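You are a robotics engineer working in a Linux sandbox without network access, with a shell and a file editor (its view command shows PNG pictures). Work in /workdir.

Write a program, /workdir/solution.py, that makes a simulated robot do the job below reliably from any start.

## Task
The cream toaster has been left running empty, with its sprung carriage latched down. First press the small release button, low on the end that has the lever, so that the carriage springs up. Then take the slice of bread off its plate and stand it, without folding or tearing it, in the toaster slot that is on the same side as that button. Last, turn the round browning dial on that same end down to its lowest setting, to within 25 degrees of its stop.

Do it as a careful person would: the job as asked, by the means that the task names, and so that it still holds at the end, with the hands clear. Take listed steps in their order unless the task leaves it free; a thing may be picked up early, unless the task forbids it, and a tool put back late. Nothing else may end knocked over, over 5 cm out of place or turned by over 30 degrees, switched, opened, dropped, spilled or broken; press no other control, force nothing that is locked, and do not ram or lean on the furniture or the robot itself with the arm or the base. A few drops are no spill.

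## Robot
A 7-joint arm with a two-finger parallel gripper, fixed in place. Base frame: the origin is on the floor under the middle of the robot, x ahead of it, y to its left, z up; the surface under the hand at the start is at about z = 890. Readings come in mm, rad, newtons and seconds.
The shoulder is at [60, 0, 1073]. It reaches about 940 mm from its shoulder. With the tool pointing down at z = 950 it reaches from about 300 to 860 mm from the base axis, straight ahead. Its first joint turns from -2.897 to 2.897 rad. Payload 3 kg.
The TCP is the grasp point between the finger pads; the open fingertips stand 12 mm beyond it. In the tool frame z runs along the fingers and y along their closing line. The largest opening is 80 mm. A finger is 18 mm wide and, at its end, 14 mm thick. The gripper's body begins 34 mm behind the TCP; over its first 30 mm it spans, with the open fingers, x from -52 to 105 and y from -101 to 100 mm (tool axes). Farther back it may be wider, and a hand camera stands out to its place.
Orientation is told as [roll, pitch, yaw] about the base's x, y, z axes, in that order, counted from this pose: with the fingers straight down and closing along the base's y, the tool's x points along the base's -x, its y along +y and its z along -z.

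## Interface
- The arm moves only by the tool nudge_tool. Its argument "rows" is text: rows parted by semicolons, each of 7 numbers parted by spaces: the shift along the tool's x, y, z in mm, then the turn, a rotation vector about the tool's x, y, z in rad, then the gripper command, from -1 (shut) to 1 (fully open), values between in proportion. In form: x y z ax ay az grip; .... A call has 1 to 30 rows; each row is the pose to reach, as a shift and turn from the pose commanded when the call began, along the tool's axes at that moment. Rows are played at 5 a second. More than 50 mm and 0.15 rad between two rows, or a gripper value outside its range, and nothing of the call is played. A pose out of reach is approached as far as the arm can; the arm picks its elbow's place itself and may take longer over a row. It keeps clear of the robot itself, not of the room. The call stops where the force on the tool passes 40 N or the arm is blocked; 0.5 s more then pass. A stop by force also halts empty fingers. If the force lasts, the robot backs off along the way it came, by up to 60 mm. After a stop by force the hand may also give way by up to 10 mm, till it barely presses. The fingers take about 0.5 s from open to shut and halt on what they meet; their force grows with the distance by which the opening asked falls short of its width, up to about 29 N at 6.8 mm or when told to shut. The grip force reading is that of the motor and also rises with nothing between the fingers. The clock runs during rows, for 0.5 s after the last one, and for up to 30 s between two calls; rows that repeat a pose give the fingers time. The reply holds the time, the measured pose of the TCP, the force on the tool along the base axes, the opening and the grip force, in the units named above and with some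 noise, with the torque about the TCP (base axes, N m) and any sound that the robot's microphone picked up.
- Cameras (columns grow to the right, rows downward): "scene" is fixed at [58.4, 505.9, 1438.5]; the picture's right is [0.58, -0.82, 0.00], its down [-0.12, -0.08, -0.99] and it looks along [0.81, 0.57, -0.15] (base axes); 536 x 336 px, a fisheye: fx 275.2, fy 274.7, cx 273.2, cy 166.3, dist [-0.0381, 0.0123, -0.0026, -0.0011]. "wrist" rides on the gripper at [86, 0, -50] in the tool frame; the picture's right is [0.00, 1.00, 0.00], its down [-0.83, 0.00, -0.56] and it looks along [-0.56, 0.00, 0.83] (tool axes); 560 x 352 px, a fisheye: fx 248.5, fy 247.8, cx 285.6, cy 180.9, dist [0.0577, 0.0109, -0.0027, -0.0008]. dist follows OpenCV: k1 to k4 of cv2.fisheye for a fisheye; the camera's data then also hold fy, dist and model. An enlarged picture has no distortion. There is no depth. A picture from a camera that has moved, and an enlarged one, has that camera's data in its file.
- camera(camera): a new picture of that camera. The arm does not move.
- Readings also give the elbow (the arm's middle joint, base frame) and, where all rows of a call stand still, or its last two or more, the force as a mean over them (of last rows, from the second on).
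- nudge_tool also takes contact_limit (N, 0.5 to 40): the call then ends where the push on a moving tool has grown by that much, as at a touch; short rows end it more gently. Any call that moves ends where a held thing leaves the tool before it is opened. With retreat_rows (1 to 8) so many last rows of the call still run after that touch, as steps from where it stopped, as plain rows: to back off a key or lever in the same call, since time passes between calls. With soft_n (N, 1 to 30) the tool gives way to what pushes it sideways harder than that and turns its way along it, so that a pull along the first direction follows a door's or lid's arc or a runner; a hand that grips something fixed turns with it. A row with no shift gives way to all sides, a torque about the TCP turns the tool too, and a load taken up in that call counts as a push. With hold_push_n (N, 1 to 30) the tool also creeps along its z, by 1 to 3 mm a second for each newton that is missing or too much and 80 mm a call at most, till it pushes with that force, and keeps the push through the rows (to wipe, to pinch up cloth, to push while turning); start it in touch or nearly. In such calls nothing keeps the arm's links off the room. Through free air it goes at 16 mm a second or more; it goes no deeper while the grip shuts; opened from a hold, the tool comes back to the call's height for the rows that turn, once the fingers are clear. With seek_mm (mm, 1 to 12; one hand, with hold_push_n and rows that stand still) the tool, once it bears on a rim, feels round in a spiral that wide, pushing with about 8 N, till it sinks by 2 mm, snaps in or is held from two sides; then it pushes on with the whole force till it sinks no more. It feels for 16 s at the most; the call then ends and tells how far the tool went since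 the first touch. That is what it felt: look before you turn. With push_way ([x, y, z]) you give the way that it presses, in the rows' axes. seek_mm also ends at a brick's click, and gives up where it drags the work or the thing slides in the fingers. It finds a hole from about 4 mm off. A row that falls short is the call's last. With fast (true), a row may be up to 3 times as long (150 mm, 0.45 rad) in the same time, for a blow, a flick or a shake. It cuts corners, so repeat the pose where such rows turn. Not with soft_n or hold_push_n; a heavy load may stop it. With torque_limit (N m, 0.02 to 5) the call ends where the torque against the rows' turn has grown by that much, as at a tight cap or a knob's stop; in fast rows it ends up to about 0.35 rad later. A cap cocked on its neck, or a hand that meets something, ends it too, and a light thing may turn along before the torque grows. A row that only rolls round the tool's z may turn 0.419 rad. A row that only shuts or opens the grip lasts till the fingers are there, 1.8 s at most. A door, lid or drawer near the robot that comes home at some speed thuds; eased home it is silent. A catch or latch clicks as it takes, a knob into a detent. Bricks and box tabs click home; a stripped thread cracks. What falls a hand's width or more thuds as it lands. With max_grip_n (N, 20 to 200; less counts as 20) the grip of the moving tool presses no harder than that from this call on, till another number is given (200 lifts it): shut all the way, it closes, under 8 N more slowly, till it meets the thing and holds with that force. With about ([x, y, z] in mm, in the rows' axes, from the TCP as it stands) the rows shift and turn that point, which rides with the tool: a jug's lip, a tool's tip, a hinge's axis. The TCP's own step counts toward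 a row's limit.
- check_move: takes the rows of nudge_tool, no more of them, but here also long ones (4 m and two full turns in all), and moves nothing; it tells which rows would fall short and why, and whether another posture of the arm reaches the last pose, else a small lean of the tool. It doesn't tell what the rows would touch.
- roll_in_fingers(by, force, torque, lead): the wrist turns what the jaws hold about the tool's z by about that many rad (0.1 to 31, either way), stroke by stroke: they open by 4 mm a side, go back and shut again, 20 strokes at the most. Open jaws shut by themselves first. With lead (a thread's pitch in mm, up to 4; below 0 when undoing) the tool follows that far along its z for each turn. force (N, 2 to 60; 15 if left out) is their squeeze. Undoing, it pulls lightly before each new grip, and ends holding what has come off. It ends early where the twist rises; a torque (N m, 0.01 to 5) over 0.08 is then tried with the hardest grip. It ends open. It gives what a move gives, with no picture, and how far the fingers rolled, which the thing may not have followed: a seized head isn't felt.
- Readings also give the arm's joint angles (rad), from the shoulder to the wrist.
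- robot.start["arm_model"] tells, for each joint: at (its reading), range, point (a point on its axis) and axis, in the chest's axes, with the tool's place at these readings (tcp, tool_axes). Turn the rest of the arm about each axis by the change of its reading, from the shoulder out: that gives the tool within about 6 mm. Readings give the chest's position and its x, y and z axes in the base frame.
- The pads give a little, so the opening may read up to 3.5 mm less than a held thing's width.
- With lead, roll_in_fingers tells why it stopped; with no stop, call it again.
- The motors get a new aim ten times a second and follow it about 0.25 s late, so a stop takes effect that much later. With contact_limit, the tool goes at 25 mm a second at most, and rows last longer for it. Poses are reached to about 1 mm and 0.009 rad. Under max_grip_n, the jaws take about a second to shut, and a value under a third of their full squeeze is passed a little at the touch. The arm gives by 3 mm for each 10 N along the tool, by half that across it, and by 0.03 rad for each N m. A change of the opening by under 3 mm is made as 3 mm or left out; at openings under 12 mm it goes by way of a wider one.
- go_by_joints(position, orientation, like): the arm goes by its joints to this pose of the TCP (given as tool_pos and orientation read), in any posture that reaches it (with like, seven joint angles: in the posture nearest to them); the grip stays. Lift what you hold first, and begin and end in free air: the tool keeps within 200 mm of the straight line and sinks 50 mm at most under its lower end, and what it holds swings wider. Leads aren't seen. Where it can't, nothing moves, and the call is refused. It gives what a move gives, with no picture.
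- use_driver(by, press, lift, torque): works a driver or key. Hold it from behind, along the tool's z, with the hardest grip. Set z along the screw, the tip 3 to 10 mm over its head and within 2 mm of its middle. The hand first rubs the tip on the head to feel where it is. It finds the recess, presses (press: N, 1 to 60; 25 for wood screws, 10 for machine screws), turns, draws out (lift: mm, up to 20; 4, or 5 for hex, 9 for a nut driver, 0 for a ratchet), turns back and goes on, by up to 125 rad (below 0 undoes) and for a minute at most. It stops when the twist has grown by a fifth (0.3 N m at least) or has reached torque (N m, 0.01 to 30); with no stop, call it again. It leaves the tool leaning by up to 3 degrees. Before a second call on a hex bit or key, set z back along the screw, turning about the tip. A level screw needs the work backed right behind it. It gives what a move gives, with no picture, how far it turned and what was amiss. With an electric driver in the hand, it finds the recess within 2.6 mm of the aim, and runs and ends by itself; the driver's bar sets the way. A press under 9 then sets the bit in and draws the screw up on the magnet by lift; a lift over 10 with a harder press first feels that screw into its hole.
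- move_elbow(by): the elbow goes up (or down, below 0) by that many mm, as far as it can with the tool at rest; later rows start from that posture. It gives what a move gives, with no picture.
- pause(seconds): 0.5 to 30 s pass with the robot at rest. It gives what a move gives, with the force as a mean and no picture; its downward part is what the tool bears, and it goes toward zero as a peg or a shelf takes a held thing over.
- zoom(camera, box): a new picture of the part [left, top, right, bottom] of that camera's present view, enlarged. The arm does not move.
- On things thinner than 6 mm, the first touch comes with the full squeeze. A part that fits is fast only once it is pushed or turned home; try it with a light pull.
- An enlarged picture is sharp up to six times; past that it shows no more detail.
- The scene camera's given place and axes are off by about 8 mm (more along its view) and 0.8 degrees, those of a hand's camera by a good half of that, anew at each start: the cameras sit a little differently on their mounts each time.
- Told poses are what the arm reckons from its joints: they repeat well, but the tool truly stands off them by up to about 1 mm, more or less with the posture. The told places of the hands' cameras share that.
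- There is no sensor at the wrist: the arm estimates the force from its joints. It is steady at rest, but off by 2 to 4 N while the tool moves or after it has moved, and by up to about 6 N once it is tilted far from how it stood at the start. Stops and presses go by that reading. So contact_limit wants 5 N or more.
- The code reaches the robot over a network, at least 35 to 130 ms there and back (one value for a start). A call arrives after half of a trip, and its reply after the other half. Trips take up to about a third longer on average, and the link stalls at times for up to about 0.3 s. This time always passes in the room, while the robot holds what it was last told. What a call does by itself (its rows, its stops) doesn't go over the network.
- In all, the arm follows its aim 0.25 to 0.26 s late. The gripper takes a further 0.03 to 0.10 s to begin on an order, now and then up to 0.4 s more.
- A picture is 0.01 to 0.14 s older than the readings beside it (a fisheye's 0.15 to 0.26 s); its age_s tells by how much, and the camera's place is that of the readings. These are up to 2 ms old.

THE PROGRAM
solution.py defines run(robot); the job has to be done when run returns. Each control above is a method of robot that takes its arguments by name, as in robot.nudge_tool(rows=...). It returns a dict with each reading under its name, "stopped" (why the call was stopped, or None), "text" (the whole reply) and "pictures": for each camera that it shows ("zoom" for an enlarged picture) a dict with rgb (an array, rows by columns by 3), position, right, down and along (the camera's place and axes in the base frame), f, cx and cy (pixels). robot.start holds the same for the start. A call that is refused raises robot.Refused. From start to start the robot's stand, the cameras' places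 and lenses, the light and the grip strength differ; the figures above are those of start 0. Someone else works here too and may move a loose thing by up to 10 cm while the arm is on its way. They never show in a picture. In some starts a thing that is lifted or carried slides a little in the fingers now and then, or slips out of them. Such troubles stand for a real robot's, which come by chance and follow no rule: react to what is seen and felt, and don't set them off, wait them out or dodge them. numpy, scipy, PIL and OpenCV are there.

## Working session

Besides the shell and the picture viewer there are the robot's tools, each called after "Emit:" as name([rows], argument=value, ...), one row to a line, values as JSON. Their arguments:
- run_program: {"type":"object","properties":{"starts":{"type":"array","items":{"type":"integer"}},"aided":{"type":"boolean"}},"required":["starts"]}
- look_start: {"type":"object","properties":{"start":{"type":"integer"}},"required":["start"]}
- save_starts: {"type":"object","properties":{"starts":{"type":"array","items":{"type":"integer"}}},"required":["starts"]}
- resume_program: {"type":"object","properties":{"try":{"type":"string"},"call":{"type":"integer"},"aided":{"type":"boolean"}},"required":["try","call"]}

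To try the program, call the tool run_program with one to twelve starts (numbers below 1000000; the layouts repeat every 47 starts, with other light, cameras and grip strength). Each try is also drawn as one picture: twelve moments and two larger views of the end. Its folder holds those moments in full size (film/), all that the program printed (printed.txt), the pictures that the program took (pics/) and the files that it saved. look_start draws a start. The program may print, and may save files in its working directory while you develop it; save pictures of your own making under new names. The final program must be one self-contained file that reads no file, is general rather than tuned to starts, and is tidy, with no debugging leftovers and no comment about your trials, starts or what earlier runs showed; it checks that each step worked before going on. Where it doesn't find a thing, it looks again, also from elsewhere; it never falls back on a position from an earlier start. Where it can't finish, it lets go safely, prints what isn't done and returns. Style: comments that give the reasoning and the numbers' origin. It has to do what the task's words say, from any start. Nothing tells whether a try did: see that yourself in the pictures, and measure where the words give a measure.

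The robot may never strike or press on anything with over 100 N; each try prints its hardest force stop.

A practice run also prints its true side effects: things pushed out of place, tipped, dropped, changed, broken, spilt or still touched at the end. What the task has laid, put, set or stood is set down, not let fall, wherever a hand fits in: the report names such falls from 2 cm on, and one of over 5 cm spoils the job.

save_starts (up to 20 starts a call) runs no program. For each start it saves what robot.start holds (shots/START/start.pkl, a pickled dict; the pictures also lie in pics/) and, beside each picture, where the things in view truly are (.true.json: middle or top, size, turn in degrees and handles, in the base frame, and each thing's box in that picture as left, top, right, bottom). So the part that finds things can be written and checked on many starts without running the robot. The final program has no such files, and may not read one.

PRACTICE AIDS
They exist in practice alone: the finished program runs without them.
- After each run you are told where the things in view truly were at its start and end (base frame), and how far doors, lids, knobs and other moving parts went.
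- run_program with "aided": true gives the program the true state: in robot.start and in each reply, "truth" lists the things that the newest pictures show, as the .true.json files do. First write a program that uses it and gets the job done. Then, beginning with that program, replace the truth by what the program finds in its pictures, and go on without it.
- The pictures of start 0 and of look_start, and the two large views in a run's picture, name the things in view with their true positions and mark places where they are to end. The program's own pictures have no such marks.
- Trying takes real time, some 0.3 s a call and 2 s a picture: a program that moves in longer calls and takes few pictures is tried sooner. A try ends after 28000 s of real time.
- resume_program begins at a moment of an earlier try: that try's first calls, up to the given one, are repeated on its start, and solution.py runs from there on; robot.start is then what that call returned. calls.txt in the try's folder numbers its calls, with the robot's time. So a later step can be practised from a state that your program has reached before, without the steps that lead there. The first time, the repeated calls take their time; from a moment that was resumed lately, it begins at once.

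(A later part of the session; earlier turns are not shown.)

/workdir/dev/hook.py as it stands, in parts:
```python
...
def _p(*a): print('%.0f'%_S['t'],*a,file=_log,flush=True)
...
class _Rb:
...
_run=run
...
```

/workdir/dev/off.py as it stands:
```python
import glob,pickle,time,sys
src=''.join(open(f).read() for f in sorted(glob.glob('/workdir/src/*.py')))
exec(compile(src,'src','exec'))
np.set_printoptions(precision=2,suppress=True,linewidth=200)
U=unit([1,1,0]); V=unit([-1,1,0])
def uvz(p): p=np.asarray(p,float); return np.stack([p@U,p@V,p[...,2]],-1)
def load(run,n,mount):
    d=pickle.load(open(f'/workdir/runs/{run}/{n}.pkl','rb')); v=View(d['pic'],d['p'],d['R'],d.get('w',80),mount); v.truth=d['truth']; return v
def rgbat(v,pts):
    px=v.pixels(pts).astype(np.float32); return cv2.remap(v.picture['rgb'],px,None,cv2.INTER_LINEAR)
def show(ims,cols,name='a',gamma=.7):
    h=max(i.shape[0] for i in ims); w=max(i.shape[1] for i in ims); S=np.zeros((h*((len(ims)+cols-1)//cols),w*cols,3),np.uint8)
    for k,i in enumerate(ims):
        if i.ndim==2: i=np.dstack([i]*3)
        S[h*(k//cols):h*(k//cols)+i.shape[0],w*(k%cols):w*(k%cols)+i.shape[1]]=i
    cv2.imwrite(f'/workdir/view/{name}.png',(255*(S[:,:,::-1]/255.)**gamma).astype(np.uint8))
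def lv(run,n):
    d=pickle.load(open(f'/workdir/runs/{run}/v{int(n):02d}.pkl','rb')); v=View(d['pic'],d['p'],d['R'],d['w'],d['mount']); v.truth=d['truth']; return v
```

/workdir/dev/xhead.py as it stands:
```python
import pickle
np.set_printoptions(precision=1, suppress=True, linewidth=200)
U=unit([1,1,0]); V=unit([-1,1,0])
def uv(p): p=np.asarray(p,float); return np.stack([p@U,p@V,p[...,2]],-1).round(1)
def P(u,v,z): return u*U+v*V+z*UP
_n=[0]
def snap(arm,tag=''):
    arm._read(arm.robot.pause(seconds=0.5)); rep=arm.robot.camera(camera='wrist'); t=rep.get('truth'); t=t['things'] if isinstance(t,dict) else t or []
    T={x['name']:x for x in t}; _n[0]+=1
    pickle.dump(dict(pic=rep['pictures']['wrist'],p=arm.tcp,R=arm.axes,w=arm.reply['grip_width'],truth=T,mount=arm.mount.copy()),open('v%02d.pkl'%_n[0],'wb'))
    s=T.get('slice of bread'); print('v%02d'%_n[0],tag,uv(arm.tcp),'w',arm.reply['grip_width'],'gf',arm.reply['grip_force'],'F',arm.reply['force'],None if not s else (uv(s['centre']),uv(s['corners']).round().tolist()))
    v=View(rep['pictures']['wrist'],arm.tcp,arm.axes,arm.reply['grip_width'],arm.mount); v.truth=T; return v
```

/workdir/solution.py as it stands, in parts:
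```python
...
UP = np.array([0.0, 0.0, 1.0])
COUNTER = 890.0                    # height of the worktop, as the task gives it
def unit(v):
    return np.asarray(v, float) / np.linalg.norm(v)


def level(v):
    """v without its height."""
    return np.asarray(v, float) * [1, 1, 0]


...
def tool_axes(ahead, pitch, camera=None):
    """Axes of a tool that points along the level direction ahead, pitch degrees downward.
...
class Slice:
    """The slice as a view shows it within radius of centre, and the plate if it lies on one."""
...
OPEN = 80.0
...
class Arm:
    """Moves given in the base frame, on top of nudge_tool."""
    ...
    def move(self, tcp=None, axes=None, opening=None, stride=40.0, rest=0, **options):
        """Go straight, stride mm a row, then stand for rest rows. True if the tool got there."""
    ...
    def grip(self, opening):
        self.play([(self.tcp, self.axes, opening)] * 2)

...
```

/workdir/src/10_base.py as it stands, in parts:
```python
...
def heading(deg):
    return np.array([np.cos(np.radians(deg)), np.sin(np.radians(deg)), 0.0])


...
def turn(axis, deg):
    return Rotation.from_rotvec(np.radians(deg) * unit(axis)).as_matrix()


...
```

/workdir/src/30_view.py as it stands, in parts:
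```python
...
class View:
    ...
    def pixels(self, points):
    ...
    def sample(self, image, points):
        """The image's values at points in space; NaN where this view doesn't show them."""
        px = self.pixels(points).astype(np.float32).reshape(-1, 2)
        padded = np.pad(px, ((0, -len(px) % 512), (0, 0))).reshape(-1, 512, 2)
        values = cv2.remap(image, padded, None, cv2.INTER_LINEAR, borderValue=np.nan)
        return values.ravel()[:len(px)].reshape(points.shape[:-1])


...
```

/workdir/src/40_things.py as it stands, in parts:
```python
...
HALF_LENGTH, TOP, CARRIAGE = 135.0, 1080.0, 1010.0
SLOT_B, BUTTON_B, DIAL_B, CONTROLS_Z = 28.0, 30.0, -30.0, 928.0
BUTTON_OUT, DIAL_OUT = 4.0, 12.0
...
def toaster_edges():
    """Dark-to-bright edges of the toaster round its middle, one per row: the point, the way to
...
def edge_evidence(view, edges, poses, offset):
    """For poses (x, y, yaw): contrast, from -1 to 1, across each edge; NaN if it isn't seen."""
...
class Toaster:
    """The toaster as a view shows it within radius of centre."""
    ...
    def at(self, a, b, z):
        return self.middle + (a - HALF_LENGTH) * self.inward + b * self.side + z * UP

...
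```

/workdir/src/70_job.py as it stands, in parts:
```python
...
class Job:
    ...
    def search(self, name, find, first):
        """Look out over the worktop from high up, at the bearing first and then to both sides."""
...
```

Emit:
resume_program(try="019_start21", call=70, aided=true)

```text
start 21: the program ran to its end; ended at 100 s after 5 calls; force stops 0; side effects: bread was dropped, not set down; picture: runs/020_start21/film.png
truly, at the start (base frame, mm): toaster cancel button middle [378.0, 562.0, 928.0], slid to -0.0 (shut 0.0, open 2.0); slice of bread middle [509.0, 240.0, 903.0]; left toaster slot top [476.0, 658.0, 935.0], turned 45.0 degrees; toaster browning dial middle [418.0, 517.0, 928.0], turned to 100.0 degrees (shut 0.0, open 250.0); dish paste tub middle [99.0, 665.0, 908.0], turned -45.0 degrees; kettle switch middle [326.0, 782.0, 928.0], turned to 0.0 degrees (shut 0.0, open 14.0); toaster lever middle [474.0, 616.0, 941.0], slid to 75.2 (shut 0.0, open 76.0); toaster middle [496.0, 638.0, 985.0], turned -45.0 degrees; kettle lid middle [357.0, 888.0, 1105.0], turned to -0.0 degrees (shut 0.0, open 82.0)
truly, at the end (base frame, mm): toaster cancel button middle [378.0, 562.0, 928.0], slid to -0.0 (shut 0.0, open 2.0); slice of bread middle [407.0, 419.0, 897.0]; left toaster slot top [476.0, 658.0, 1010.0], turned 45.0 degrees; toaster browning dial middle [418.0, 517.0, 928.0], turned to 100.0 degrees (shut 0.0, open 250.0); side plate middle [509.0, 241.0, 900.0], turned -45.0 degrees; toaster lever middle [474.0, 616.0, 1016.0], slid to -0.0 (shut 0.0, open 76.0); toaster middle [496.0, 638.0, 985.0], turned -45.0 degrees; sandwich pack cover middle [722.0, 348.0, 939.0], turned -51.0 degrees; ham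 sandwich middle [724.0, 350.0, 916.0]; lid middle [756.0, 516.0, 1100.0], turned -45.0 degrees; sandwich pack middle [725.0, 350.0, 894.0], turned -51.0 degrees; still water bottle middle [756.0, 516.0, 996.0], turned -45.0 degrees
truly, parts that move: toaster cancel button slides from 0 (shut) to 2 (open) mm: -0 at the start, -0 to 0.7 on the way, -0 at the end; toaster browning dial turns from 0 (shut) to 250 (open) degrees: 100 at the start, 100 to 100 on the way, 100 at the end; kettle switch turns from 0 (shut) to 14 (open) degrees: 0 at the start, 0 to 0 on the way, 0 at the end; toaster lever slides from 0 (shut) to 76 (open) mm: 75.2 at the start, -0 to 75.2 on the way, -0 at the end; kettle lid turns from 0 (shut) to 82 (open) degrees: -0 at the start, -0 to -0 on the way, -0 at the end; top drawer slides from 0 (shut) to 380 (open) mm: 0 at the start, 0 to 0 on the way, 0 at the end
0.3]
mean force: [-0.42, 0.7, -0.27]
wrist_torque: [-0.07, 0.11, -0.06]
grip_width: 20.2
grip_force: 0.1
joint angles: [1.424, -0.25, -0.545, 1.888, -0.154, 1.227, 0.098]
elbow: [100.8, -16.1, 1396.8]
chest position: [0.1, -0.1, 1072.9]
chest axes: [[1.0, 0.0, 0.0], [0.0, 1.0, 0.0], [0.0, 0.0, 1.0]]
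v01  [ 520.1  -39.5 1150.7] w 79.8 gf 0.2 F [-0.5, 0.4, 0.6] (array([584.1,   8.5, 897. ]), [[649.0, 27.0, 893.0], [561.0, 74.0, 898.0], [516.0, -1.0, 901.0], [600.0, -57.0, 897.0]])
```

```bash
cd /workdir && cat > /tmp/x.py <<'E'
def run(robot):
    arm=Arm(robot)
    v=snap(arm); s=Slice(v,P(584,8,900),100); print(s.quality,uv(s.middle),s.yaw,s.plate,uv(s.corners))
    c=min(s.corners,key=lambda c:c@U); out=unit(c-level(s.middle))
    ax=tool_axes(-out,90)
    for depth in (24,):
        p=c-depth*out+(COUNTER+13.5)*UP
        arm.move(p+60*UP,ax,OPEN); snap(arm)
        arm.move(p+10*UP,ax,stride=15); arm.move(p,ax,stride=3,contact_limit=6)
        for o in range(76,30,-4):
            arm.grip(o); print(o,arm.reply['grip_width'],arm.reply['grip_force'])
            if arm.reply['grip_force']>4: break
        snap(arm)
        for k in range(4):
            arm.move(arm.tcp+15*UP,stride=5); snap(arm)
E
cat src/[1-6]*.py dev/xhead.py /tmp/x.py > solution.py; cat runs/020_start21/calls.txt | tail -7
```

```text
69 93.6 s pause
70 93.7 s camera
71 94.8 s nudge_tool
72 97.4 s pause
73 98.7 s nudge_tool
74 99.8 s pause
75 99.8 s camera
```

Emit:
resume_program(try="020_start21", call=75, aided=true)

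```text
start 21: the program ran to its end; ended at 133 s after 33 calls; force stops 0; side effects: bread is folded, crumpled or torn; bread is still touched; bread was dropped, not set down; picture: runs/021_start21/film.png
truly, at the start (base frame, mm): toaster cancel button middle [378.0, 562.0, 928.0], slid to -0.0 (shut 0.0, open 2.0); slice of bread middle [509.0, 240.0, 903.0]; left toaster slot top [476.0, 658.0, 935.0], turned 45.0 degrees; toaster browning dial middle [418.0, 517.0, 928.0], turned to 100.0 degrees (shut 0.0, open 250.0); dish paste tub middle [99.0, 665.0, 908.0], turned -45.0 degrees; kettle switch middle [326.0, 782.0, 928.0], turned to 0.0 degrees (shut 0.0, open 14.0); toaster lever middle [474.0, 616.0, 941.0], slid to 75.2 (shut 0.0, open 76.0); toaster middle [496.0, 638.0, 985.0], turned -45.0 degrees; kettle lid middle [357.0, 888.0, 1105.0], turned to -0.0 degrees (shut 0.0, open 82.0)
truly, at the end (base frame, mm): slice of bread middle [403.0, 413.0, 932.0]; left toaster slot top [476.0, 658.0, 1010.0], turned 45.0 degrees; toaster browning dial middle [418.0, 517.0, 928.0], turned to 100.0 degrees (shut 0.0, open 250.0); side plate middle [509.0, 241.0, 900.0], turned -45.0 degrees; toaster lever middle [474.0, 616.0, 1016.0], slid to -0.0 (shut 0.0, open 76.0); toaster middle [496.0, 638.0, 985.0], turned -45.0 degrees; sandwich pack cover middle [722.0, 348.0, 939.0], turned -51.0 degrees; ham sandwich middle [724.0, 350.0, 916.0]; sandwich pack middle [725.0, 350.0, 894.0], turned -51.0 degrees; still water bottle middle [756.0, 516.0, 996.0], turned -45.0 degrees; dish paste tub middle [99.0, 665.0, 908.0], turned -45.0 degrees; kettle switch middle [326.0, 782.0, 928.0], turned to 0.0 degrees (shut 0.0, open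 14.0); lid middle [756.0, 516.0, 1100.0], turned -45.0 degrees; sandwich pack cover middle [797.0, 266.0, 939.0], turned -37.0 degrees; cheese sandwich middle [799.0, 268.0, 915.0]; sandwich pack middle [799.0, 269.0, 894.0], turned -37.0 degrees
truly, parts that move: toaster cancel button slides from 0 (shut) to 2 (open) mm: -0 at the start, -0 to -0 on the way, -0 at the end; toaster browning dial turns from 0 (shut) to 250 (open) degrees: 100 at the start, 100 to 100 on the way, 100 at the end; kettle switch turns from 0 (shut) to 14 (open) degrees: 0 at the start, 0 to 0 on the way, 0 at the end; toaster lever slides from 0 (shut) to 76 (open) mm: 75.2 at the start, -0 to 75.2 on the way, -0 at the end; kettle lid turns from 0 (shut) to 82 (open) degrees: -0 at the start, -0 to -0 on the way, -0 at the end; top drawer slides from 0 (shut) to 380 (open) mm: 0 at the start, 0 to 0 on the way, 0 at the end
v01  [ 520.   -39.6 1150.7] w 79.8 gf 0.2 F [-0.7, 0.4, 0.6] (array([584.1,   8.5, 897. ]), [[649.0, 27.0, 893.0], [561.0, 74.0, 898.0], [516.0, -1.0, 901.0], [600.0, -57.0, 897.0]])
0.82644653 [586.1   8.7 902. ] 13.5 None [[564.2  74.3   0. ]
 [650.8  27.1   0. ]
 [599.1 -57.3   0. ]
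 [517.7  -1.5   0. ]]
v02  [542.    1.3 962.9] w 79.8 gf 0.2 F [-0.6, 0.3, -0.9] (array([584.1,   8.5, 897. ]), [[649.0, 27.0, 893.0], [561.0, 74.0, 898.0], [516.0, -1.0, 901.0], [600.0, -57.0, 897.0]])
76 75.8 0.4
72 72.2 0.4
68 68.5 0.6
64 63.8 0.4
60 60.3 0.2
56 54.0 1.1
52 51.2 1.7
48 46.4 1.9
44 42.8 1.5
40 38.6 1.2
36 34.9 1.3
32 31.9 0.6
v03  [541.    2.3 904.8] w 31.9 gf 0.6 F [0.0, -0.7, 4.1] (array([583.4,   6.4, 900. ]), [[650.0, 25.0, 900.0], [558.0, 60.0, 897.0], [516.0, -4.0, 912.0], [590.0, -56.0, 896.0]])
v04  [541.3   2.9 918.3] w 31.9 gf 0.2 F [0.7, -0.6, -0.6] (array([583.4,   6.4, 906. ]), [[648.0, 25.0, 899.0], [554.0, 59.0, 898.0], [518.0, -2.0, 929.0], [595.0, -52.0, 899.0]])
v05  [540.7   3.1 933.7] w 31.9 gf 0.1 F [-1.3, -0.4, -1.5] (array([581.2,   7.1, 914. ]), [[646.0, 25.0, 899.0], [547.0, 52.0, 901.0], [522.0, -1.0, 950.0], [584.0, -52.0, 902.0]])
v06  [541.3   3.5 947.9] w 31.9 gf 0.1 F [-0.4, 0.2, -0.8] (array([579.8,   7.1, 923. ]), [[637.0, 32.0, 901.0], [544.0, 52.0, 914.0], [528.0, -0.0, 969.0], [598.0, -43.0, 901.0]])
v07  [541.4   3.7 962.9] w 31.9 gf 0.0 F [-0.9, 0.0, -0.8] (array([577. ,   7.1, 932. ]), [[630.0, 32.0, 901.0], [540.0, 51.0, 928.0], [556.0, -42.0, 925.0], [597.0, -38.0, 905.0]])
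```

```bash
cd /workdir && cat > /tmp/x.py <<'E'
def run(robot):
    arm=Arm(robot)
    v=snap(arm); s=Slice(v,P(584,8,900),100); print(s.quality,uv(s.middle),s.yaw,s.plate,uv(s.corners))
    c=min(s.corners,key=lambda c:c@U); out=unit(c-level(s.middle))
    ax=tool_axes(-out,90)
    for depth in (30,):
        p=c-depth*out+(COUNTER+13.5)*UP
        arm.move(p+60*UP,ax,OPEN)
        arm.move(p+10*UP,ax,stride=15); arm.move(p,ax,stride=3,contact_limit=6)
        for o in np.arange(76.5,60,-3.5):
            arm.grip(o); print(o,arm.reply['grip_width'],arm.reply['grip_force'])
        snap(arm)
        for k in range(6):
            arm.move(arm.tcp+25*UP-15*out,stride=5); snap(arm)
E
cat src/[1-6]*.py dev/xhead.py /tmp/x.py > solution.py
```

```text
(no output)
```

Emit:
resume_program(try="020_start21", call=75, aided=true)

```text
start 21: the program ran to its end; ended at 130 s after 30 calls; force stops 0; side effects: bread was dropped, not set down; picture: runs/022_start21/film.png
truly, at the start (base frame, mm): toaster cancel button middle [378.0, 562.0, 928.0], slid to -0.0 (shut 0.0, open 2.0); slice of bread middle [509.0, 240.0, 903.0]; left toaster slot top [476.0, 658.0, 935.0], turned 45.0 degrees; toaster browning dial middle [418.0, 517.0, 928.0], turned to 100.0 degrees (shut 0.0, open 250.0); dish paste tub middle [99.0, 665.0, 908.0], turned -45.0 degrees; kettle switch middle [326.0, 782.0, 928.0], turned to 0.0 degrees (shut 0.0, open 14.0); toaster lever middle [474.0, 616.0, 941.0], slid to 75.2 (shut 0.0, open 76.0); toaster middle [496.0, 638.0, 985.0], turned -45.0 degrees; kettle lid middle [357.0, 888.0, 1105.0], turned to -0.0 degrees (shut 0.0, open 82.0)
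truly, at the end (base frame, mm): toaster cancel button middle [378.0, 562.0, 928.0], slid to -0.0 (shut 0.0, open 2.0); slice of bread middle [411.0, 428.0, 897.0]; left toaster slot top [476.0, 658.0, 1010.0], turned 45.0 degrees; toaster browning dial middle [418.0, 517.0, 928.0], turned to 100.0 degrees (shut 0.0, open 250.0); toaster lever middle [474.0, 616.0, 1016.0], slid to -0.0 (shut 0.0, open 76.0); toaster middle [496.0, 638.0, 985.0], turned -45.0 degrees; side plate middle [509.0, 241.0, 900.0], turned -45.0 degrees; lid middle [756.0, 516.0, 1100.0], turned -45.0 degrees; sandwich pack cover middle [722.0, 348.0, 939.0], turned -51.0 degrees; still water bottle middle [756.0, 516.0, 996.0], turned -45.0 degrees; ham sandwich middle [724.0, 350.0, 916.0]; sandwich pack middle [725.0, 350.0, 894.0], turned -51.0 degrees; kettle switch middle [326.0, 782.0, 928.0], turned to 0.0 degrees (shut 0.0, open 14.0); spray bottle trigger middle [780.0, 663.0, 1115.0], turned to -0.0 degrees (shut 0.0, open 20.0); spray bottle middle [806.0, 637.0, 1025.0], turned -45.0 degrees; dish paste tub middle [99.0, 665.0, 908.0], turned -45.0 degrees
truly, parts that move: toaster cancel button slides from 0 (shut) to 2 (open) mm: -0 at the start, -0 to -0 on the way, -0 at the end; toaster browning dial turns from 0 (shut) to 250 (open) degrees: 100 at the start, 100 to 100 on the way, 100 at the end; kettle switch turns from 0 (shut) to 14 (open) degrees: 0 at the start, 0 to 0 on the way, 0 at the end; toaster lever slides from 0 (shut) to 76 (open) mm: 75.2 at the start, -0 to 75.2 on the way, -0 at the end; kettle lid turns from 0 (shut) to 82 (open) degrees: -0 at the start, -0 to -0 on the way, -0 at the end; top drawer slides from 0 (shut) to 380 (open) mm: 0 at the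 start, 0 to 0 on the way, 0 at the end; spray bottle trigger turns from 0 (shut) to 20 (open) degrees: -0 at the start, -0 to -0 on the way, -0 at the end
v01  [ 519.9  -39.5 1150.7] w 79.8 gf 0.2 F [-0.7, 0.4, 0.5] (array([584.1,   8.5, 897. ]), [[649.0, 27.0, 893.0], [561.0, 74.0, 898.0], [516.0, -1.0, 901.0], [600.0, -57.0, 897.0]])
0.83782566 [585.4   8.  902. ] 13.5 None [[563.5  73.6   0. ]
 [650.1  26.4   0. ]
 [598.3 -58.    0. ]
 [517.   -2.3   0. ]]
76.5 75.0 1.1
73.0 72.0 0.3
69.5 67.8 1.0
66.0 65.1 1.0
62.5 61.3 0.8
v02  [546.9   3.4 904.8] w 61.3 gf 2.2 F [-1.3, 0.5, 4.9] (array([583.4,   9.2, 896. ]), [[649.0, 27.0, 900.0], [564.0, 71.0, 899.0], [515.0, -1.0, 893.0], [595.0, -56.0, 897.0]])
v03  [561.7   5.5 927.6] w 61.1 gf 0.0 F [-0.6, -0.5, -1.3] (array([594. ,  12.7, 902. ]), [[658.0, 32.0, 900.0], [574.0, 76.0, 901.0], [527.0, 1.0, 910.0], [610.0, -52.0, 908.0]])
v04  [577.1   7.1 952.8] w 61.1 gf 0.0 F [-1.2, -0.4, -0.4] (array([593.3,  12. , 897. ]), [[658.0, 33.0, 900.0], [571.0, 76.0, 900.0], [526.0, 1.0, 901.0], [612.0, -53.0, 897.0]])
v05  [591.5   9.5 977.6] w 61.1 gf 0.1 F [-0.6, 0.3, 0.3] (array([593.3,  12. , 897. ]), [[658.0, 33.0, 900.0], [571.0, 76.0, 900.0], [526.0, 1.0, 901.0], [612.0, -53.0, 897.0]])
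v06  [ 606.6   12.2 1002.5] w 61.1 gf 0.1 F [-0.7, -0.7, 0.6] (array([593.3,  12. , 897. ]), [[658.0, 33.0, 900.0], [571.0, 76.0, 900.0], [526.0, 1.0, 901.0], [612.0, -53.0, 897.0]])
v07  [ 621.5   14.2 1027.8] w 61.1 gf 0.0 F [-0.5, 0.1, -0.8] (array([593.3,  12. , 897. ]), [[658.0, 33.0, 900.0], [571.0, 76.0, 900.0], [526.0, 1.0, 901.0], [612.0, -53.0, 897.0]])
v08  [ 636.8   16.3 1052.5] w 61.1 gf 0.1 F [-1.2, 0.3, 0.0] (array([593.3,  12. , 897. ]), [[658.0, 33.0, 900.0], [571.0, 76.0, 900.0], [526.0, 1.0, 901.0], [612.0, -53.0, 897.0]])
```

```bash
cd /workdir
cat > dev/stage.sh <<'E'
#!/bin/bash
cd /workdir; cat src/*.py dev/hook.py > solution.py; cat $1 >> solution.py
cat >> solution.py <<'X'
def P(u,v,z): return u*_U+v*_V+z*UP
def run(robot):
    rb=_Rb(robot); arm=Arm(rb); stage(arm); rb.start=robot.pause(seconds=1); _p('--- staged'); _run(rb)
X
E
chmod +x dev/stage.sh
cat > /tmp/s.py <<'E'
def stage(arm):
    arm.grip(14); arm.robot.pause(seconds=1)
E
dev/stage.sh /tmp/s.py
```

```text
(no output)
```

Emit:
resume_program(try="019_start21", call=65, aided=true)

```text
start 21: the program ran to its end; ended at 212 s after 89 calls; force stops 0; side effects: none; picture: runs/023_start21/film.png
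truly, at the start (base frame, mm): toaster cancel button middle [378.0, 562.0, 928.0], slid to -0.0 (shut 0.0, open 2.0); slice of bread middle [509.0, 240.0, 903.0]; left toaster slot top [476.0, 658.0, 935.0], turned 45.0 degrees; toaster browning dial middle [418.0, 517.0, 928.0], turned to 100.0 degrees (shut 0.0, open 250.0); dish paste tub middle [99.0, 665.0, 908.0], turned -45.0 degrees; kettle switch middle [326.0, 782.0, 928.0], turned to 0.0 degrees (shut 0.0, open 14.0); toaster lever middle [474.0, 616.0, 941.0], slid to 75.2 (shut 0.0, open 76.0); toaster middle [496.0, 638.0, 985.0], turned -45.0 degrees; kettle lid middle [357.0, 888.0, 1105.0], turned to -0.0 degrees (shut 0.0, open 82.0)
truly, at the end (base frame, mm): toaster cancel button middle [379.0, 561.0, 928.0], slid to -0.0 (shut 0.0, open 2.0); slice of bread middle [454.0, 641.0, 1059.0]; left toaster slot top [476.0, 657.0, 1010.0], turned 46.0 degrees; toaster browning dial middle [419.0, 516.0, 928.0], turned to 0.0 degrees (shut 0.0, open 250.0); toaster lever middle [475.0, 615.0, 1016.0], slid to -0.0 (shut 0.0, open 76.0); toaster middle [496.0, 637.0, 985.0], turned -44.0 degrees; side plate middle [509.0, 241.0, 900.0], turned -45.0 degrees; dish paste tub middle [99.0, 665.0, 908.0], turned -45.0 degrees; kettle switch middle [326.0, 782.0, 928.0], turned to 0.0 degrees (shut 0.0, open 14.0); sandwich pack cover middle [722.0, 348.0, 939.0], turned -51.0 degrees; ham sandwich middle [724.0, 350.0, 916.0]; sandwich pack middle [725.0, 350.0, 894.0], turned -51.0 degrees; lid middle [756.0, 516.0, 1100.0], turned -45.0 degrees; still water bottle middle [756.0, 516.0, 996.0], turned -45.0 degrees
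truly, parts that move: toaster cancel button slides from 0 (shut) to 2 (open) mm: -0 at the start, -0 to 0.7 on the way, -0 at the end; toaster browning dial turns from 0 (shut) to 250 (open) degrees: 100 at the start, -0 to 100 on the way, 0 at the end; kettle switch turns from 0 (shut) to 14 (open) degrees: 0 at the start, 0 to 0 on the way, 0 at the end; toaster lever slides from 0 (shut) to 76 (open) mm: 75.2 at the start, -0 to 75.2 on the way, -0 at the end; kettle lid turns from 0 (shut) to 82 (open) degrees: -0 at the start, -0 to -0 on the way, -0 at the end; top drawer slides from 0 (shut) to 380 (open) mm: 0 at the start, 0 to 0 on the way, 0 at the end; worktop light switch turns from -9 (shut) to 9 (open) degrees: 9 at the start, 9 to 9 on the way, 9 at the end; spray bottle trigger turns from 0 (shut) to 20 (open) degrees: -0 at the start, -0 to -0 on the way, -0 at the end
```

Emit:
resume_program(try="019_start21", call=66, aided=true)

```text
start 21: the program ran to its end; ended at 293 s after 152 calls; force stops 0; side effects: none; picture: runs/024_start21/film.png
truly, at the start (base frame, mm): toaster cancel button middle [378.0, 562.0, 928.0], slid to -0.0 (shut 0.0, open 2.0); slice of bread middle [509.0, 240.0, 903.0]; left toaster slot top [476.0, 658.0, 935.0], turned 45.0 degrees; toaster browning dial middle [418.0, 517.0, 928.0], turned to 100.0 degrees (shut 0.0, open 250.0); dish paste tub middle [99.0, 665.0, 908.0], turned -45.0 degrees; kettle switch middle [326.0, 782.0, 928.0], turned to 0.0 degrees (shut 0.0, open 14.0); toaster lever middle [474.0, 616.0, 941.0], slid to 75.2 (shut 0.0, open 76.0); toaster middle [496.0, 638.0, 985.0], turned -45.0 degrees; kettle lid middle [357.0, 888.0, 1105.0], turned to -0.0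 degrees (shut 0.0, open 82.0)
truly, at the end (base frame, mm): toaster cancel button middle [379.0, 562.0, 928.0], slid to -0.0 (shut 0.0, open 2.0); slice of bread middle [453.0, 642.0, 1060.0]; left toaster slot top [476.0, 657.0, 1010.0], turned 45.0 degrees; toaster browning dial middle [419.0, 517.0, 928.0], turned to 0.0 degrees (shut 0.0, open 250.0); toaster lever middle [475.0, 616.0, 1016.0], slid to -0.0 (shut 0.0, open 76.0); toaster middle [496.0, 638.0, 985.0], turned -45.0 degrees; side plate middle [505.0, 250.0, 900.0], turned -46.0 degrees; lid middle [756.0, 516.0, 1100.0], turned -45.0 degrees; dish paste tub middle [99.0, 665.0, 908.0], turned -45.0 degrees; kettle switch middle [326.0, 782.0, 928.0], turned to 0.0 degrees (shut 0.0, open 14.0)
truly, parts that move: toaster cancel button slides from 0 (shut) to 2 (open) mm: -0 at the start, -0 to -0 on the way, -0 at the end; toaster browning dial turns from 0 (shut) to 250 (open) degrees: 100 at the start, -0 to 100 on the way, 0 at the end; kettle switch turns from 0 (shut) to 14 (open) degrees: 0 at the start, 0 to 0 on the way, 0 at the end; toaster lever slides from 0 (shut) to 76 (open) mm: 75.2 at the start, -0 to 75.2 on the way, -0 at the end; kettle lid turns from 0 (shut) to 82 (open) degrees: -0 at the start, -0 to -0 on the way, -0 at the end; top drawer slides from 0 (shut) to 380 (open) mm: 0 at the start, 0 to 0 on the way, 0 at the end; worktop light switch turns from -9 (shut) to 9 (open) degrees: 9 at the start, 9 to 9 on the way, 9 at the end; spray bottle trigger turns from 0 (shut) to 20 (open) degrees: -0 at the start, -0 to -0 on the way, -0 at the end
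```

Emit:
resume_program(try="019_start21", call=67, aided=true)

```text
start 21: the program ran to its end; ended at 237 s after 101 calls; force stops 0; side effects: none; picture: runs/025_start21/film.png
truly, at the start (base frame, mm): toaster cancel button middle [378.0, 562.0, 928.0], slid to -0.0 (shut 0.0, open 2.0); slice of bread middle [509.0, 240.0, 903.0]; left toaster slot top [476.0, 658.0, 935.0], turned 45.0 degrees; toaster browning dial middle [418.0, 517.0, 928.0], turned to 100.0 degrees (shut 0.0, open 250.0); dish paste tub middle [99.0, 665.0, 908.0], turned -45.0 degrees; kettle switch middle [326.0, 782.0, 928.0], turned to 0.0 degrees (shut 0.0, open 14.0); toaster lever middle [474.0, 616.0, 941.0], slid to 75.2 (shut 0.0, open 76.0); toaster middle [496.0, 638.0, 985.0], turned -45.0 degrees; kettle lid middle [357.0, 888.0, 1105.0], turned to -0.0 degrees (shut 0.0, open 82.0)
truly, at the end (base frame, mm): toaster cancel button middle [379.0, 561.0, 928.0], slid to -0.0 (shut 0.0, open 2.0); slice of bread middle [467.0, 656.0, 1064.0]; toaster browning dial middle [419.0, 516.0, 928.0], turned to 0.0 degrees (shut 0.0, open 250.0); toaster lever middle [475.0, 615.0, 1016.0], slid to -0.0 (shut 0.0, open 76.0); toaster middle [497.0, 637.0, 985.0], turned -45.0 degrees; side plate middle [509.0, 241.0, 900.0], turned -45.0 degrees; dish paste tub middle [99.0, 665.0, 908.0], turned -45.0 degrees; lid middle [756.0, 516.0, 1100.0], turned -45.0 degrees; kettle switch middle [326.0, 782.0, 928.0], turned to 0.0 degrees (shut 0.0, open 14.0)
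truly, parts that move: toaster cancel button slides from 0 (shut) to 2 (open) mm: -0 at the start, -0 to -0 on the way, -0 at the end; toaster browning dial turns from 0 (shut) to 250 (open) degrees: 100 at the start, -0 to 100 on the way, 0 at the end; kettle switch turns from 0 (shut) to 14 (open) degrees: 0 at the start, 0 to 0 on the way, 0 at the end; toaster lever slides from 0 (shut) to 76 (open) mm: 75.2 at the start, -0 to 75.2 on the way, -0 at the end; kettle lid turns from 0 (shut) to 82 (open) degrees: -0 at the start, -0 to -0 on the way, -0 at the end; top drawer slides from 0 (shut) to 380 (open) mm: 0 at the start, 0 to 0 on the way, 0 at the end; worktop light switch turns from -9 (shut) to 9 (open) degrees: 9 at the start, 9 to 9 on the way, 9 at the end; spray bottle trigger turns from 0 (shut) to 20 (open) degrees: -0 at the start, -0 to -0 on the way, -0 at the end
```

```bash
cd /workdir && for r in 023 024 025; do python dev/sum.py $r | cut -c1-900; done; grep -v -e ' Toaster' runs/024_start21/log.txt | cut -c1-190 | sed -n 8,60p; grep held_slice runs/025_start21/log.txt | cut -c1-220
```

```text
023_start21 T24 T21 T19 T19 S.71(486,-238,56) S.84(484,-240,56) scoop(3.4 gf 2.8) T21 h[81. -3.8] T4 h[81.5 -4.2] stands True T19 T16 T16 dial 102.0 T20 T16 T16 dial -2.0 
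   212 SHORT [545.5, 57.4, 1180.0] [545.6, 58.5, 1048.4] 0.00 [2.5, 0.5, -1.8, 2.3, -1.9, -0.6, 2.1]
  
024_start21 T24 T20 T19 T19 S.41(487,-312,262 off) S.48(481,-299,81) hNone hNone scoop(2.7 gf 0.0) hNone S.52(486,-272,86) h[68. 4.6] hNone scoop(2.7 gf 0.2) hNone S.62(503,-221,76) S.68(504,-220,78) S.66(504,-218,78) push20 S.67(496,-242,80) scoop(2.7 gf 3.4) T20 h[85. -5.5] T6 h[86. -5.8] stands True T19 T16 T16 dial 100.0 T20 T16 T16 dial 4.0
025_start21 T24 T20 T18 T19 S.67(558,-161,298) S.81(559,-165,298) S.77(560,-163,298) push49 S.75(536,-124,306) [170 row 2: left [516.7, -92.3, 949.9] w 3.4 gf 4.5] scoop(3.1 gf 4.4) T20 h[77.5 -0. ] T5 h[77.5 0.2] stands True T19 T16 T16 dial 102.0 T20 T16 T16 dial 2.0
120 v06 [538.7, 98.3, 1030.6] w 79.8 gf 0.1 q [1.2, -0.2, -0.2, 2.6, -0.5, 0.3, 0.7]
120     carriage_is_up True
125 v07 [373.5, 67.5, 1260.0] w 79.8 gf 0.0 q [1.4, -0.9, -0.2, 2.4, -0.2, 1.3, 0.3]
125     Slice q 0.41 [487.8, -312.2, 902.0] yaw 262 plate None [480.8, -302.6, 907.0] [530.3, -189.5, 900.0]
129 v08 [479.2, -307.5, 1071.7] w 79.8 gf 0.0 q [1.1, -0.2, -0.9, 2.2, -0.2, 1.1, 0.1]
129     Slice q 0.48 [481.1, -299.1, 929.3] yaw 81 plate [530.2, -189.9] [480.8, -302.6, 907.0] [800.4, -550.1, 900.0]
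134 v09 [474.8, -323.4, 1018.5] w 79.8 gf 0.1 q [0.8, 0.4, -1.0, 1.9, 0.9, 1.7, -1.0]
146 v10 [485.6, -277.8, 949.7] w 2.7 gf 0.1 q [0.9, 0.4, -0.9, 2.1, 1.0, 1.6, -1.1]
146     held_slice None [[-70.0, -14.0, 42.0], [10.0, 23.0, 93.0], [65.0, -21.0, 26.0], [-6.0, -66.0, -2.0], [-2.0, -17.0, 41.0]]
147 v11 [485.6, -277.8, 949.7] w 2.7 gf 0.0 q [0.9, 0.4, -0.9, 2.1, 1.0, 1.6, -1.1]
147     held_slice None [[-70.0, -14.0, 42.0], [10.0, 23.0, 93.0], [65.0, -21.0, 26.0], [-6.0, -66.0, -2.0], [-2.0, -17.0, 41.0]]
147     scoop_slice done None [array([587.3,  69.3,   0. ])] w 2.7 gf 0.0
148 v12 [485.6, -277.8, 949.7] w 2.7 gf 0.1 q [0.9, 0.4, -0.9, 2.1, 1.0, 1.6, -1.1]
148     held_slice None [[-70.0, -14.0, 42.0], [10.0, 23.0, 93.0], [65.0, -21.0, 26.0], [-6.0, -66.0, -2.0], [-2.0, -17.0, 41.0]]
156 v13 [479.7, -308.7, 1070.0] w 80.0 gf 0.1 q [1.1, -0.2, -0.9, 2.2, -0.1, 1.1, -1.8]
156     Slice q 0.52 [486.0, -272.9, 926.3] yaw 86 plate [532.8, -183.8] [490.0, -265.2, 910.0] [800.4, -550.1, 900.0]
163 v14 [478.6, -317.6, 1018.5] w 80.0 gf 0.1 q [0.7, 0.4, -0.8, 1.9, 0.8, 1.7, -1.0]
176 v15 [486.1, -271.7, 950.4] w 2.7 gf 0.1 q [0.8, 0.4, -0.8, 2.0, 0.9, 1.6, -1.0]
176     held_slice [68.   4.6] [[-76.0, -0.0, 67.0], [-12.0, 46.0, 125.0], [61.0, 9.0, 64.0], [-2.0, -34.0, 17.0], [-8.0, 5.0, 72.0]]
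178 v16 [491.1, -242.7, 995.2] w 2.7 gf 0.2 q [1.1, 0.0, -0.8, 2.2, 0.5, 1.1, -0.7]
178     held_slice None [[-76.0, -18.0, 90.0], [-12.0, 48.0, 124.0], [61.0, -12.0, 83.0], [-2.0, -70.0, 57.0], [-8.0, -12.0, 92.0]]
178     scoop_slice done None [array([576.9,  94.3,   0. ])] w 2.7 gf 0.2
179 v17 [491.1, -242.7, 995.2] w 2.7 gf 0.1 q [1.1, 0.0, -0.8, 2.2, 0.5, 1.1, -0.7]
179     held_slice None [[-76.0, -18.0, 90.0], [-12.0, 48.0, 124.0], [61.0, -12.0, 83.0], [-2.0, -70.0, 57.0], [-8.0, -12.0, 92.0]]
186 v18 [484.7, -283.5, 1069.1] w 79.8 gf 0.0 q [1.2, -0.2, -0.8, 2.2, -0.2, 1.1, -1.8]
186     Slice q 0.62 [503.7, -221.3, 917.6] yaw 76 plate [533.9, -181.2] [503.5, -216.4, 907.0] [800.4, -550.1, 900.0]
190 v19 [502.2, -230.9, 1069.4] w 79.8 gf 0.1 q [1.2, -0.2, -0.8, 2.2, -0.2, 1.1, -1.7]
190     Slice q 0.68 [504.0, -220.3, 917.6] yaw 78 plate [534.4, -180.9] [503.5, -216.4, 907.0] [533.9, -180.3, 900.0]
192 v20 [511.9, -195.4, 1000.4] w 79.8 gf 0.1 q [1.2, -0.1, -0.7, 2.3, -0.1, 0.9, -1.5]
192     Slice q 0.66 [504.0, -218.8, 917.3] yaw 78 plate [534.2, -181.4] [503.5, -216.4, 907.0] [533.9, -180.3, 900.0]
199     push_slice done None [array([ 0.5, -0.9,  0. ]), np.float64(20.75)] w 79.8 gf 0.0
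202 v21 [494.4, -249.2, 1069.8] w 79.8 gf 0.0 q [1.2, -0.2, -0.8, 2.2, -0.2, 1.1, -1.6]
202     Slice q 0.67 [496.6, -242.9, 921.5] yaw 80 plate [534.5, -180.7] [497.1, -239.7, 911.0] [533.9, -180.3, 900.0]
209 v22 [478.0, -312.7, 1018.6] w 79.8 gf 0.1 q [0.8, 0.3, -0.9, 2.0, 0.9, 1.6, -0.9]
229     scoop_slice done None [array([557. , 119.1,   0. ])] w 2.7 gf 3.4
233 v23 [580.6, -31.2, 1260.6] w 2.7 gf 3.1 q [1.3, -0.2, -0.4, 1.9, -0.1, 1.2, 0.1]
237 v24 [781.5, 131.5, 1234.7] w 2.7 gf 2.9 q [1.4, 0.3, -0.4, 1.5, -0.1, 0.7, 0.3]
237     held_slice [85.  -5.5] [[-34.0, -7.0, 105.0], [-33.0, 5.0, 105.0], [82.0, -1.0, 37.0], [82.0, -9.0, 36.0], [25.0, -3.0, 73.0]]
241 v25 [782.1, 131.0, 1188.9] w 2.7 gf 2.7 q [1.4, 0.3, -0.4, 1.6, -0.1, 0.6, 0.3]
241     held_slice [86.  -5.8] [[-32.0, -6.0, 105.0], [-32.0, 7.0, 105.0], [83.0, -1.0, 35.0], [82.0, -9.0, 35.0], [26.0, -2.0, 72.0]]
246     insert_slice done None [] w 33.6 gf 0.2
251 v26 [716.4, -69.6, 1230.0] w 80.0 gf 0.1 q [1.0, 0.3, -0.4, 1.4, 0.4, 1.4, -1.2]
251     slice_stands True [773.6, 134.4, 1060.0]
255 v27 [535.9, 100.1, 1030.7] w 80.0 gf 0.1 q [0.9, -0.2, 0.2, 2.6, -0.4, 0.3, 0.6]
258 v28 [614.2, 68.0, 957.3] w 80.0 gf 0.1 q [0.8, 0.2, 0.0, 2.3, -1.7, 0.0, 1.7]
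258     dial_angle 100.0 100.0
273   ! ['heard: click'] None [651.8, 70.1, 931.1] w 23.1 gf 41.0
280   ! ['heard: click'] None [652.1, 70.3, 930.6] w 23.1 gf 41.5
285 v29 [539.2, 95.3, 1030.2] w 80.0 gf 0.1 q [0.3, -0.3, 0.7, 2.6, 0.1, 0.2, 0.2]
289 v30 [615.2, 65.9, 957.3] w 80.0 gf 0.0 q [-1.5, -0.2, 2.4, 2.5, -0.3, -0.2, 0.5]
289     dial_angle 4.0 0.0
181     held_slice [77.5 -0. ] [[-53.0, 0.0, 71.0], [76.0, 8.0, 44.0], [77.0, -3.0, 43.0], [-47.0, -6.0, 80.0], [14.0, -1.0, 64.0]]
185     held_slice [77.5  0.2] [[-52.0, 2.0, 72.0], [77.0, 8.0, 43.0], [77.0, -3.0, 43.0], [-53.0, -7.0, 68.0], [14.0, -0.0, 64.0]]
```

```bash
cd /workdir && cat > dev/margins.py <<'E'
import sys,re; sys.path.insert(0,'/workdir/dev')
from off import *
import warnings; warnings.simplefilter('ignore')
def mk(face,yaw):
    t=Toaster.__new__(Toaster); t.hand=1; t.yaw=yaw; t.inward=heading(yaw); t.side=heading(yaw+90)
    t.middle=face[0]*U+face[1]*V+135*t.inward+30*t.side; return t
def events(run):
    n=0;t=None;good=None
    for l in open(f'/workdir/runs/{run}/log.txt'):
        m=re.match(r'\d+ v(\d+) ',l)
        if m: n=int(m[1]); continue
        m=re.search(r'Toaster face \[(\S+), (\S+)\] yaw (\S+) hand \S+ merit (\S+) c (\S+)',l)
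        if m:
            t=mk((float(m[1]),float(m[2])),float(m[3])); t.merit,t.contrast=float(m[4]),float(m[5])
            if t.merit>9: good=t
            yield 'T',n,t; continue
        for k in ('carriage_is_up','held_slice','slice_stands','dial_angle',' Slice '):
            if k in l: yield k.strip(),n,(good if k!=' Slice ' else l)
if __name__=='__main__':
  for d in sorted(sum([glob.glob('/workdir/runs/%s*'%a) for a in sys.argv[1:]],[])):
    run=d.split('/')[-1]; out=[]
    for k,n,t in events(run):
        v=lv(run,n)
        if k=='T':
            if v.tcp[2]>1200 and t.merit>7: out.append('T%.0f/%.2f'%(t.merit,t.contrast))
        elif k=='carriage_is_up':
            lo,hi=(np.nanmean(v.sample(v.light,np.array([t.at(-15,b,z) for b in (-12,-9,9,12)]))) for z in (978,1053)); out.append('c%.1f'%(lo-hi))
        elif k=='held_slice':
            y,x=np.meshgrid(np.arange(-30,30.1,.5),np.arange(25,65,.5)); w=v.sample(v.warmth,v.tcp+np.dstack([x,y,0*x+28])@v.axes.T)-np.nanmedian(v.warmth)
            out.append('h%.2f'%np.nanmin(np.sort(np.nan_to_num(w),axis=1)[:,-13]))
        elif k=='slice_stands':
            a,z=np.meshgrid(np.arange(45,225.0),CARRIAGE+np.arange(88,125.0)); w=v.sample(v.warmth,t.at(a[...,None],SLOT_B,z[...,None]))-np.nanmedian(v.warmth)
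            c=np.sort(np.nan_to_num(w),axis=0)[-3]; out.append('s%d/%.2f'%((c>.4).sum(),np.sort(c)[-60]))
        elif k=='dial_angle':
            an=np.arange(-54,306,2); r=-np.sin(np.radians(an))[:,None,None]; h=np.cos(np.radians(an))[:,None,None]; ra=np.arange(5,8.6,.5)[:,None]
            L=v.sample(v.light,t.at(-DIAL_OUT,DIAL_B+ra*r,CONTROLS_Z+ra*h)).mean(axis=1); L=sum(np.roll(L,k) for k in range(-3,4))/7; out.append('d%.1f'%(L.max()-np.median(L)))
    print(run[4:],'L%.0f'%np.exp(np.nanpercentile(lv(run,3).light,90)),' '.join(out))
E
python dev/margins.py 017 018 019
```

```text
start5 L84 T14/0.38 T16/0.41 c-0.9 c0.8 T17/0.44 h0.84 h0.82 s105/0.64 d1.3 d1.2
start6 L112 T18/0.52 T17/0.45 c-1.0 c0.7 T18/0.46 h0.85 h0.85 s108/0.65 d1.5 d1.2
start7 L94 T24/0.59 T18/0.46 c-1.0 c0.8 T20/0.54 h0.87 T20/0.53 h0.87 T20/0.53 h0.87 h0.86 s107/0.63 d1.5 d1.3
start8 L98 T20/0.55 T19/0.48 c-1.2 c0.8 T19/0.48 h0.85 T19/0.48 h0.84 h0.82 s101/0.68 d1.4 d1.3
start10 L112 T20/0.50 T19/0.49 c-1.0 c0.7 T18/0.47 h0.84 h0.82 s102/0.64 d1.4 d1.4
start11 L132 T17/0.45 T18/0.45 c-1.1 c0.3 T16/0.46 h0.84 T7/0.55 h0.80 s90/0.73 d1.3 d1.4
start12 L116 T18/0.50 T21/0.51 c-0.9 c0.5 T19/0.47 h0.86 h0.86 s103/0.65 d1.5 d1.4
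start13 L141 T21/0.51 T17/0.45 c-1.0 c0.9 T17/0.43 h0.88 h0.84 s106/0.64 d1.5 d1.1
start14 L105 T20/0.49 T17/0.44 c-0.8 c0.9 T17/0.45 h0.92 h0.89 s90/0.64 d1.3 d0.8
start15 L118 T16/0.49 T17/0.44 c-0.8 c0.7 T19/0.47 h0.83 T7/0.56 h0.81 s103/0.63 d1.3 d1.0
start16 L97 T21/0.58 T20/0.50 c-0.8 c1.0 T20/0.50 h0.81 h0.79 s108/0.67 d1.4 d1.2
start17 L127 T25/0.59 T16/0.43 c-0.9 c0.4 T21/0.52 h0.83 T8/0.57 h0.81 s105/0.67 d1.5 d1.4
start18 L98 T20/0.50 T20/0.51 c-1.1 c1.0 T19/0.48 h0.85 h0.83 s102/0.65 d1.3 d1.4
start9 L114 T18/0.59 T20/0.50 c-0.8 c0.8 T20/0.49 h0.85 T7/0.56 h0.83 s109/0.66 d1.3 d1.4
start1000 L115 T17/0.51 T18/0.45 c-0.9 c0.7 T21/0.52 h0.82 h0.82 s101/0.65 d1.4 d1.3
start19 L107 T16/0.41 T17/0.44 c-0.9 c0.7 T16/0.42 h0.87 T7/0.56 h0.84 s96/0.64 d1.0 d1.4
start20 L127 T16/0.44 T18/0.45 c-1.0 c0.8 T17/0.45 h0.85 h0.83 s103/0.64 d1.5 d1.2
start2001 L122 T10/0.33 T14/0.39 c-1.0 c0.6 T12/0.35 h0.83 h0.79 s108/0.61 d1.5 d1.2
start21 L115 T21/0.65 T22/0.54 c-0.9 c1.0 T20/0.51 h0.85 h0.82 s104/0.67 d1.2 d1.1
start22 L113 T18/0.47 T18/0.47 c-1.1 c0.8 T17/0.44 h0.88 h0.85 s101/0.67 d1.2 d0.9
start24 L104 T14/0.42 T18/0.46 c-1.0 c0.7 T16/0.42 h0.87 h0.83 s100/0.65 d1.2 d1.3
start25 L93 T19/0.45 T20/0.49 c-0.8 c0.8 h0.77 T18/0.46 h0.83 h0.82 s110/0.65 d1.3 d1.5
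start30002 L102 T17/0.45 T17/0.43 c-0.9 c0.5 T14/0.39 h0.85 T7/0.56 h0.82 s103/0.63 d1.2 d1.2
start400003 L127 T11/0.42 T16/0.42 c-0.9 c0.7 T15/0.39 h0.82 T7/0.55 h0.81 s105/0.62 d1.2 d1.4
```

```bash
cd /workdir && cat > /tmp/a.py <<'E'
import sys; sys.path.insert(0,'/workdir/dev')
from margins import *
ims=[]
for run,which in (('018_start11','c'),('018_start17','c'),('019_start2001','T'),('019_start400003','T')):
    ev=list(events(run))
    if which=='c':
        k,n,t=[e for e in ev if e[0]=='carriage_is_up'][1]; v=lv(run,n); im=v.picture['rgb'].copy()
        for z in (978,1053):
            pts=np.array([t.at(-15,b,z) for b in (-12,-9,9,12)]); print(run,z,v.sample(v.light,pts))
            for p in v.pixels(pts): cv2.circle(im,tuple(int(x) for x in p),1,(255,0,0),-1)
    else:
        k,n,t=[e for e in ev if e[0]=='T' and e[2].merit>9 and lv(run,e[1]).tcp[2]>1250][-1]; v=lv(run,n); im=v.picture['rgb'].copy()
        E=toaster_edges(); c=edge_evidence(v,E,np.array([[*t.middle[:2],t.yaw]]),2)[0]
        pts=E[:,:3]@turn(UP,t.yaw).T+t.middle
        for p,x in zip(v.pixels(pts),c):
            if np.isfinite(x): cv2.circle(im,tuple(int(q) for q in p),1,(0,255,0) if x>.3 else (255,255,0) if x>0 else (255,0,0),-1)
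        print(run,np.round(c[np.isfinite(c)],1))
    ims.append(im)
show(ims,2)
E
python /tmp/a.py
```

```text
018_start11 978 [4.66 4.64 4.57 4.58]
018_start11 1053 [4.29 4.36 4.28 4.32]
018_start17 978 [4.86 4.84 4.76 4.78]
018_start17 1053 [4.61 4.58 4.28 4.28]
019_start2001 [ 0.8  0.7  0.8  0.2  0.2  0.2  0.1  0.1  0.3  0.3  0.5  0.3  0.5  0.4  0.8  0.8  0.5  0.6  0.4  0.5  0.6  0.6  0.2  0.1  0.   0.1  0.2  0.8  0.8 -0.2  0.6  0.5  0.3  0.4 -0.6  0.   0.2 -0.2  0.2
  0.6  0.4  0.6  0.7  0.1 -0.1  0.1]
019_start400003 [ 0.8  0.9  0.8  0.8  0.2  0.2  0.3  0.4  0.2  0.   0.3  0.3  0.6  0.2  0.5  0.5  0.8  0.8  0.7  0.8  0.7  0.7  0.7  0.5  0.7  0.1  0.   0.1  0.1  0.2  0.3  0.8  0.7  0.1  0.8  0.6  0.4  0.5 -0.6
 -0.   0.1 -0.2  0.1  0.7  0.4  0.6  0.6 -0.  -0.2  0. ]
```

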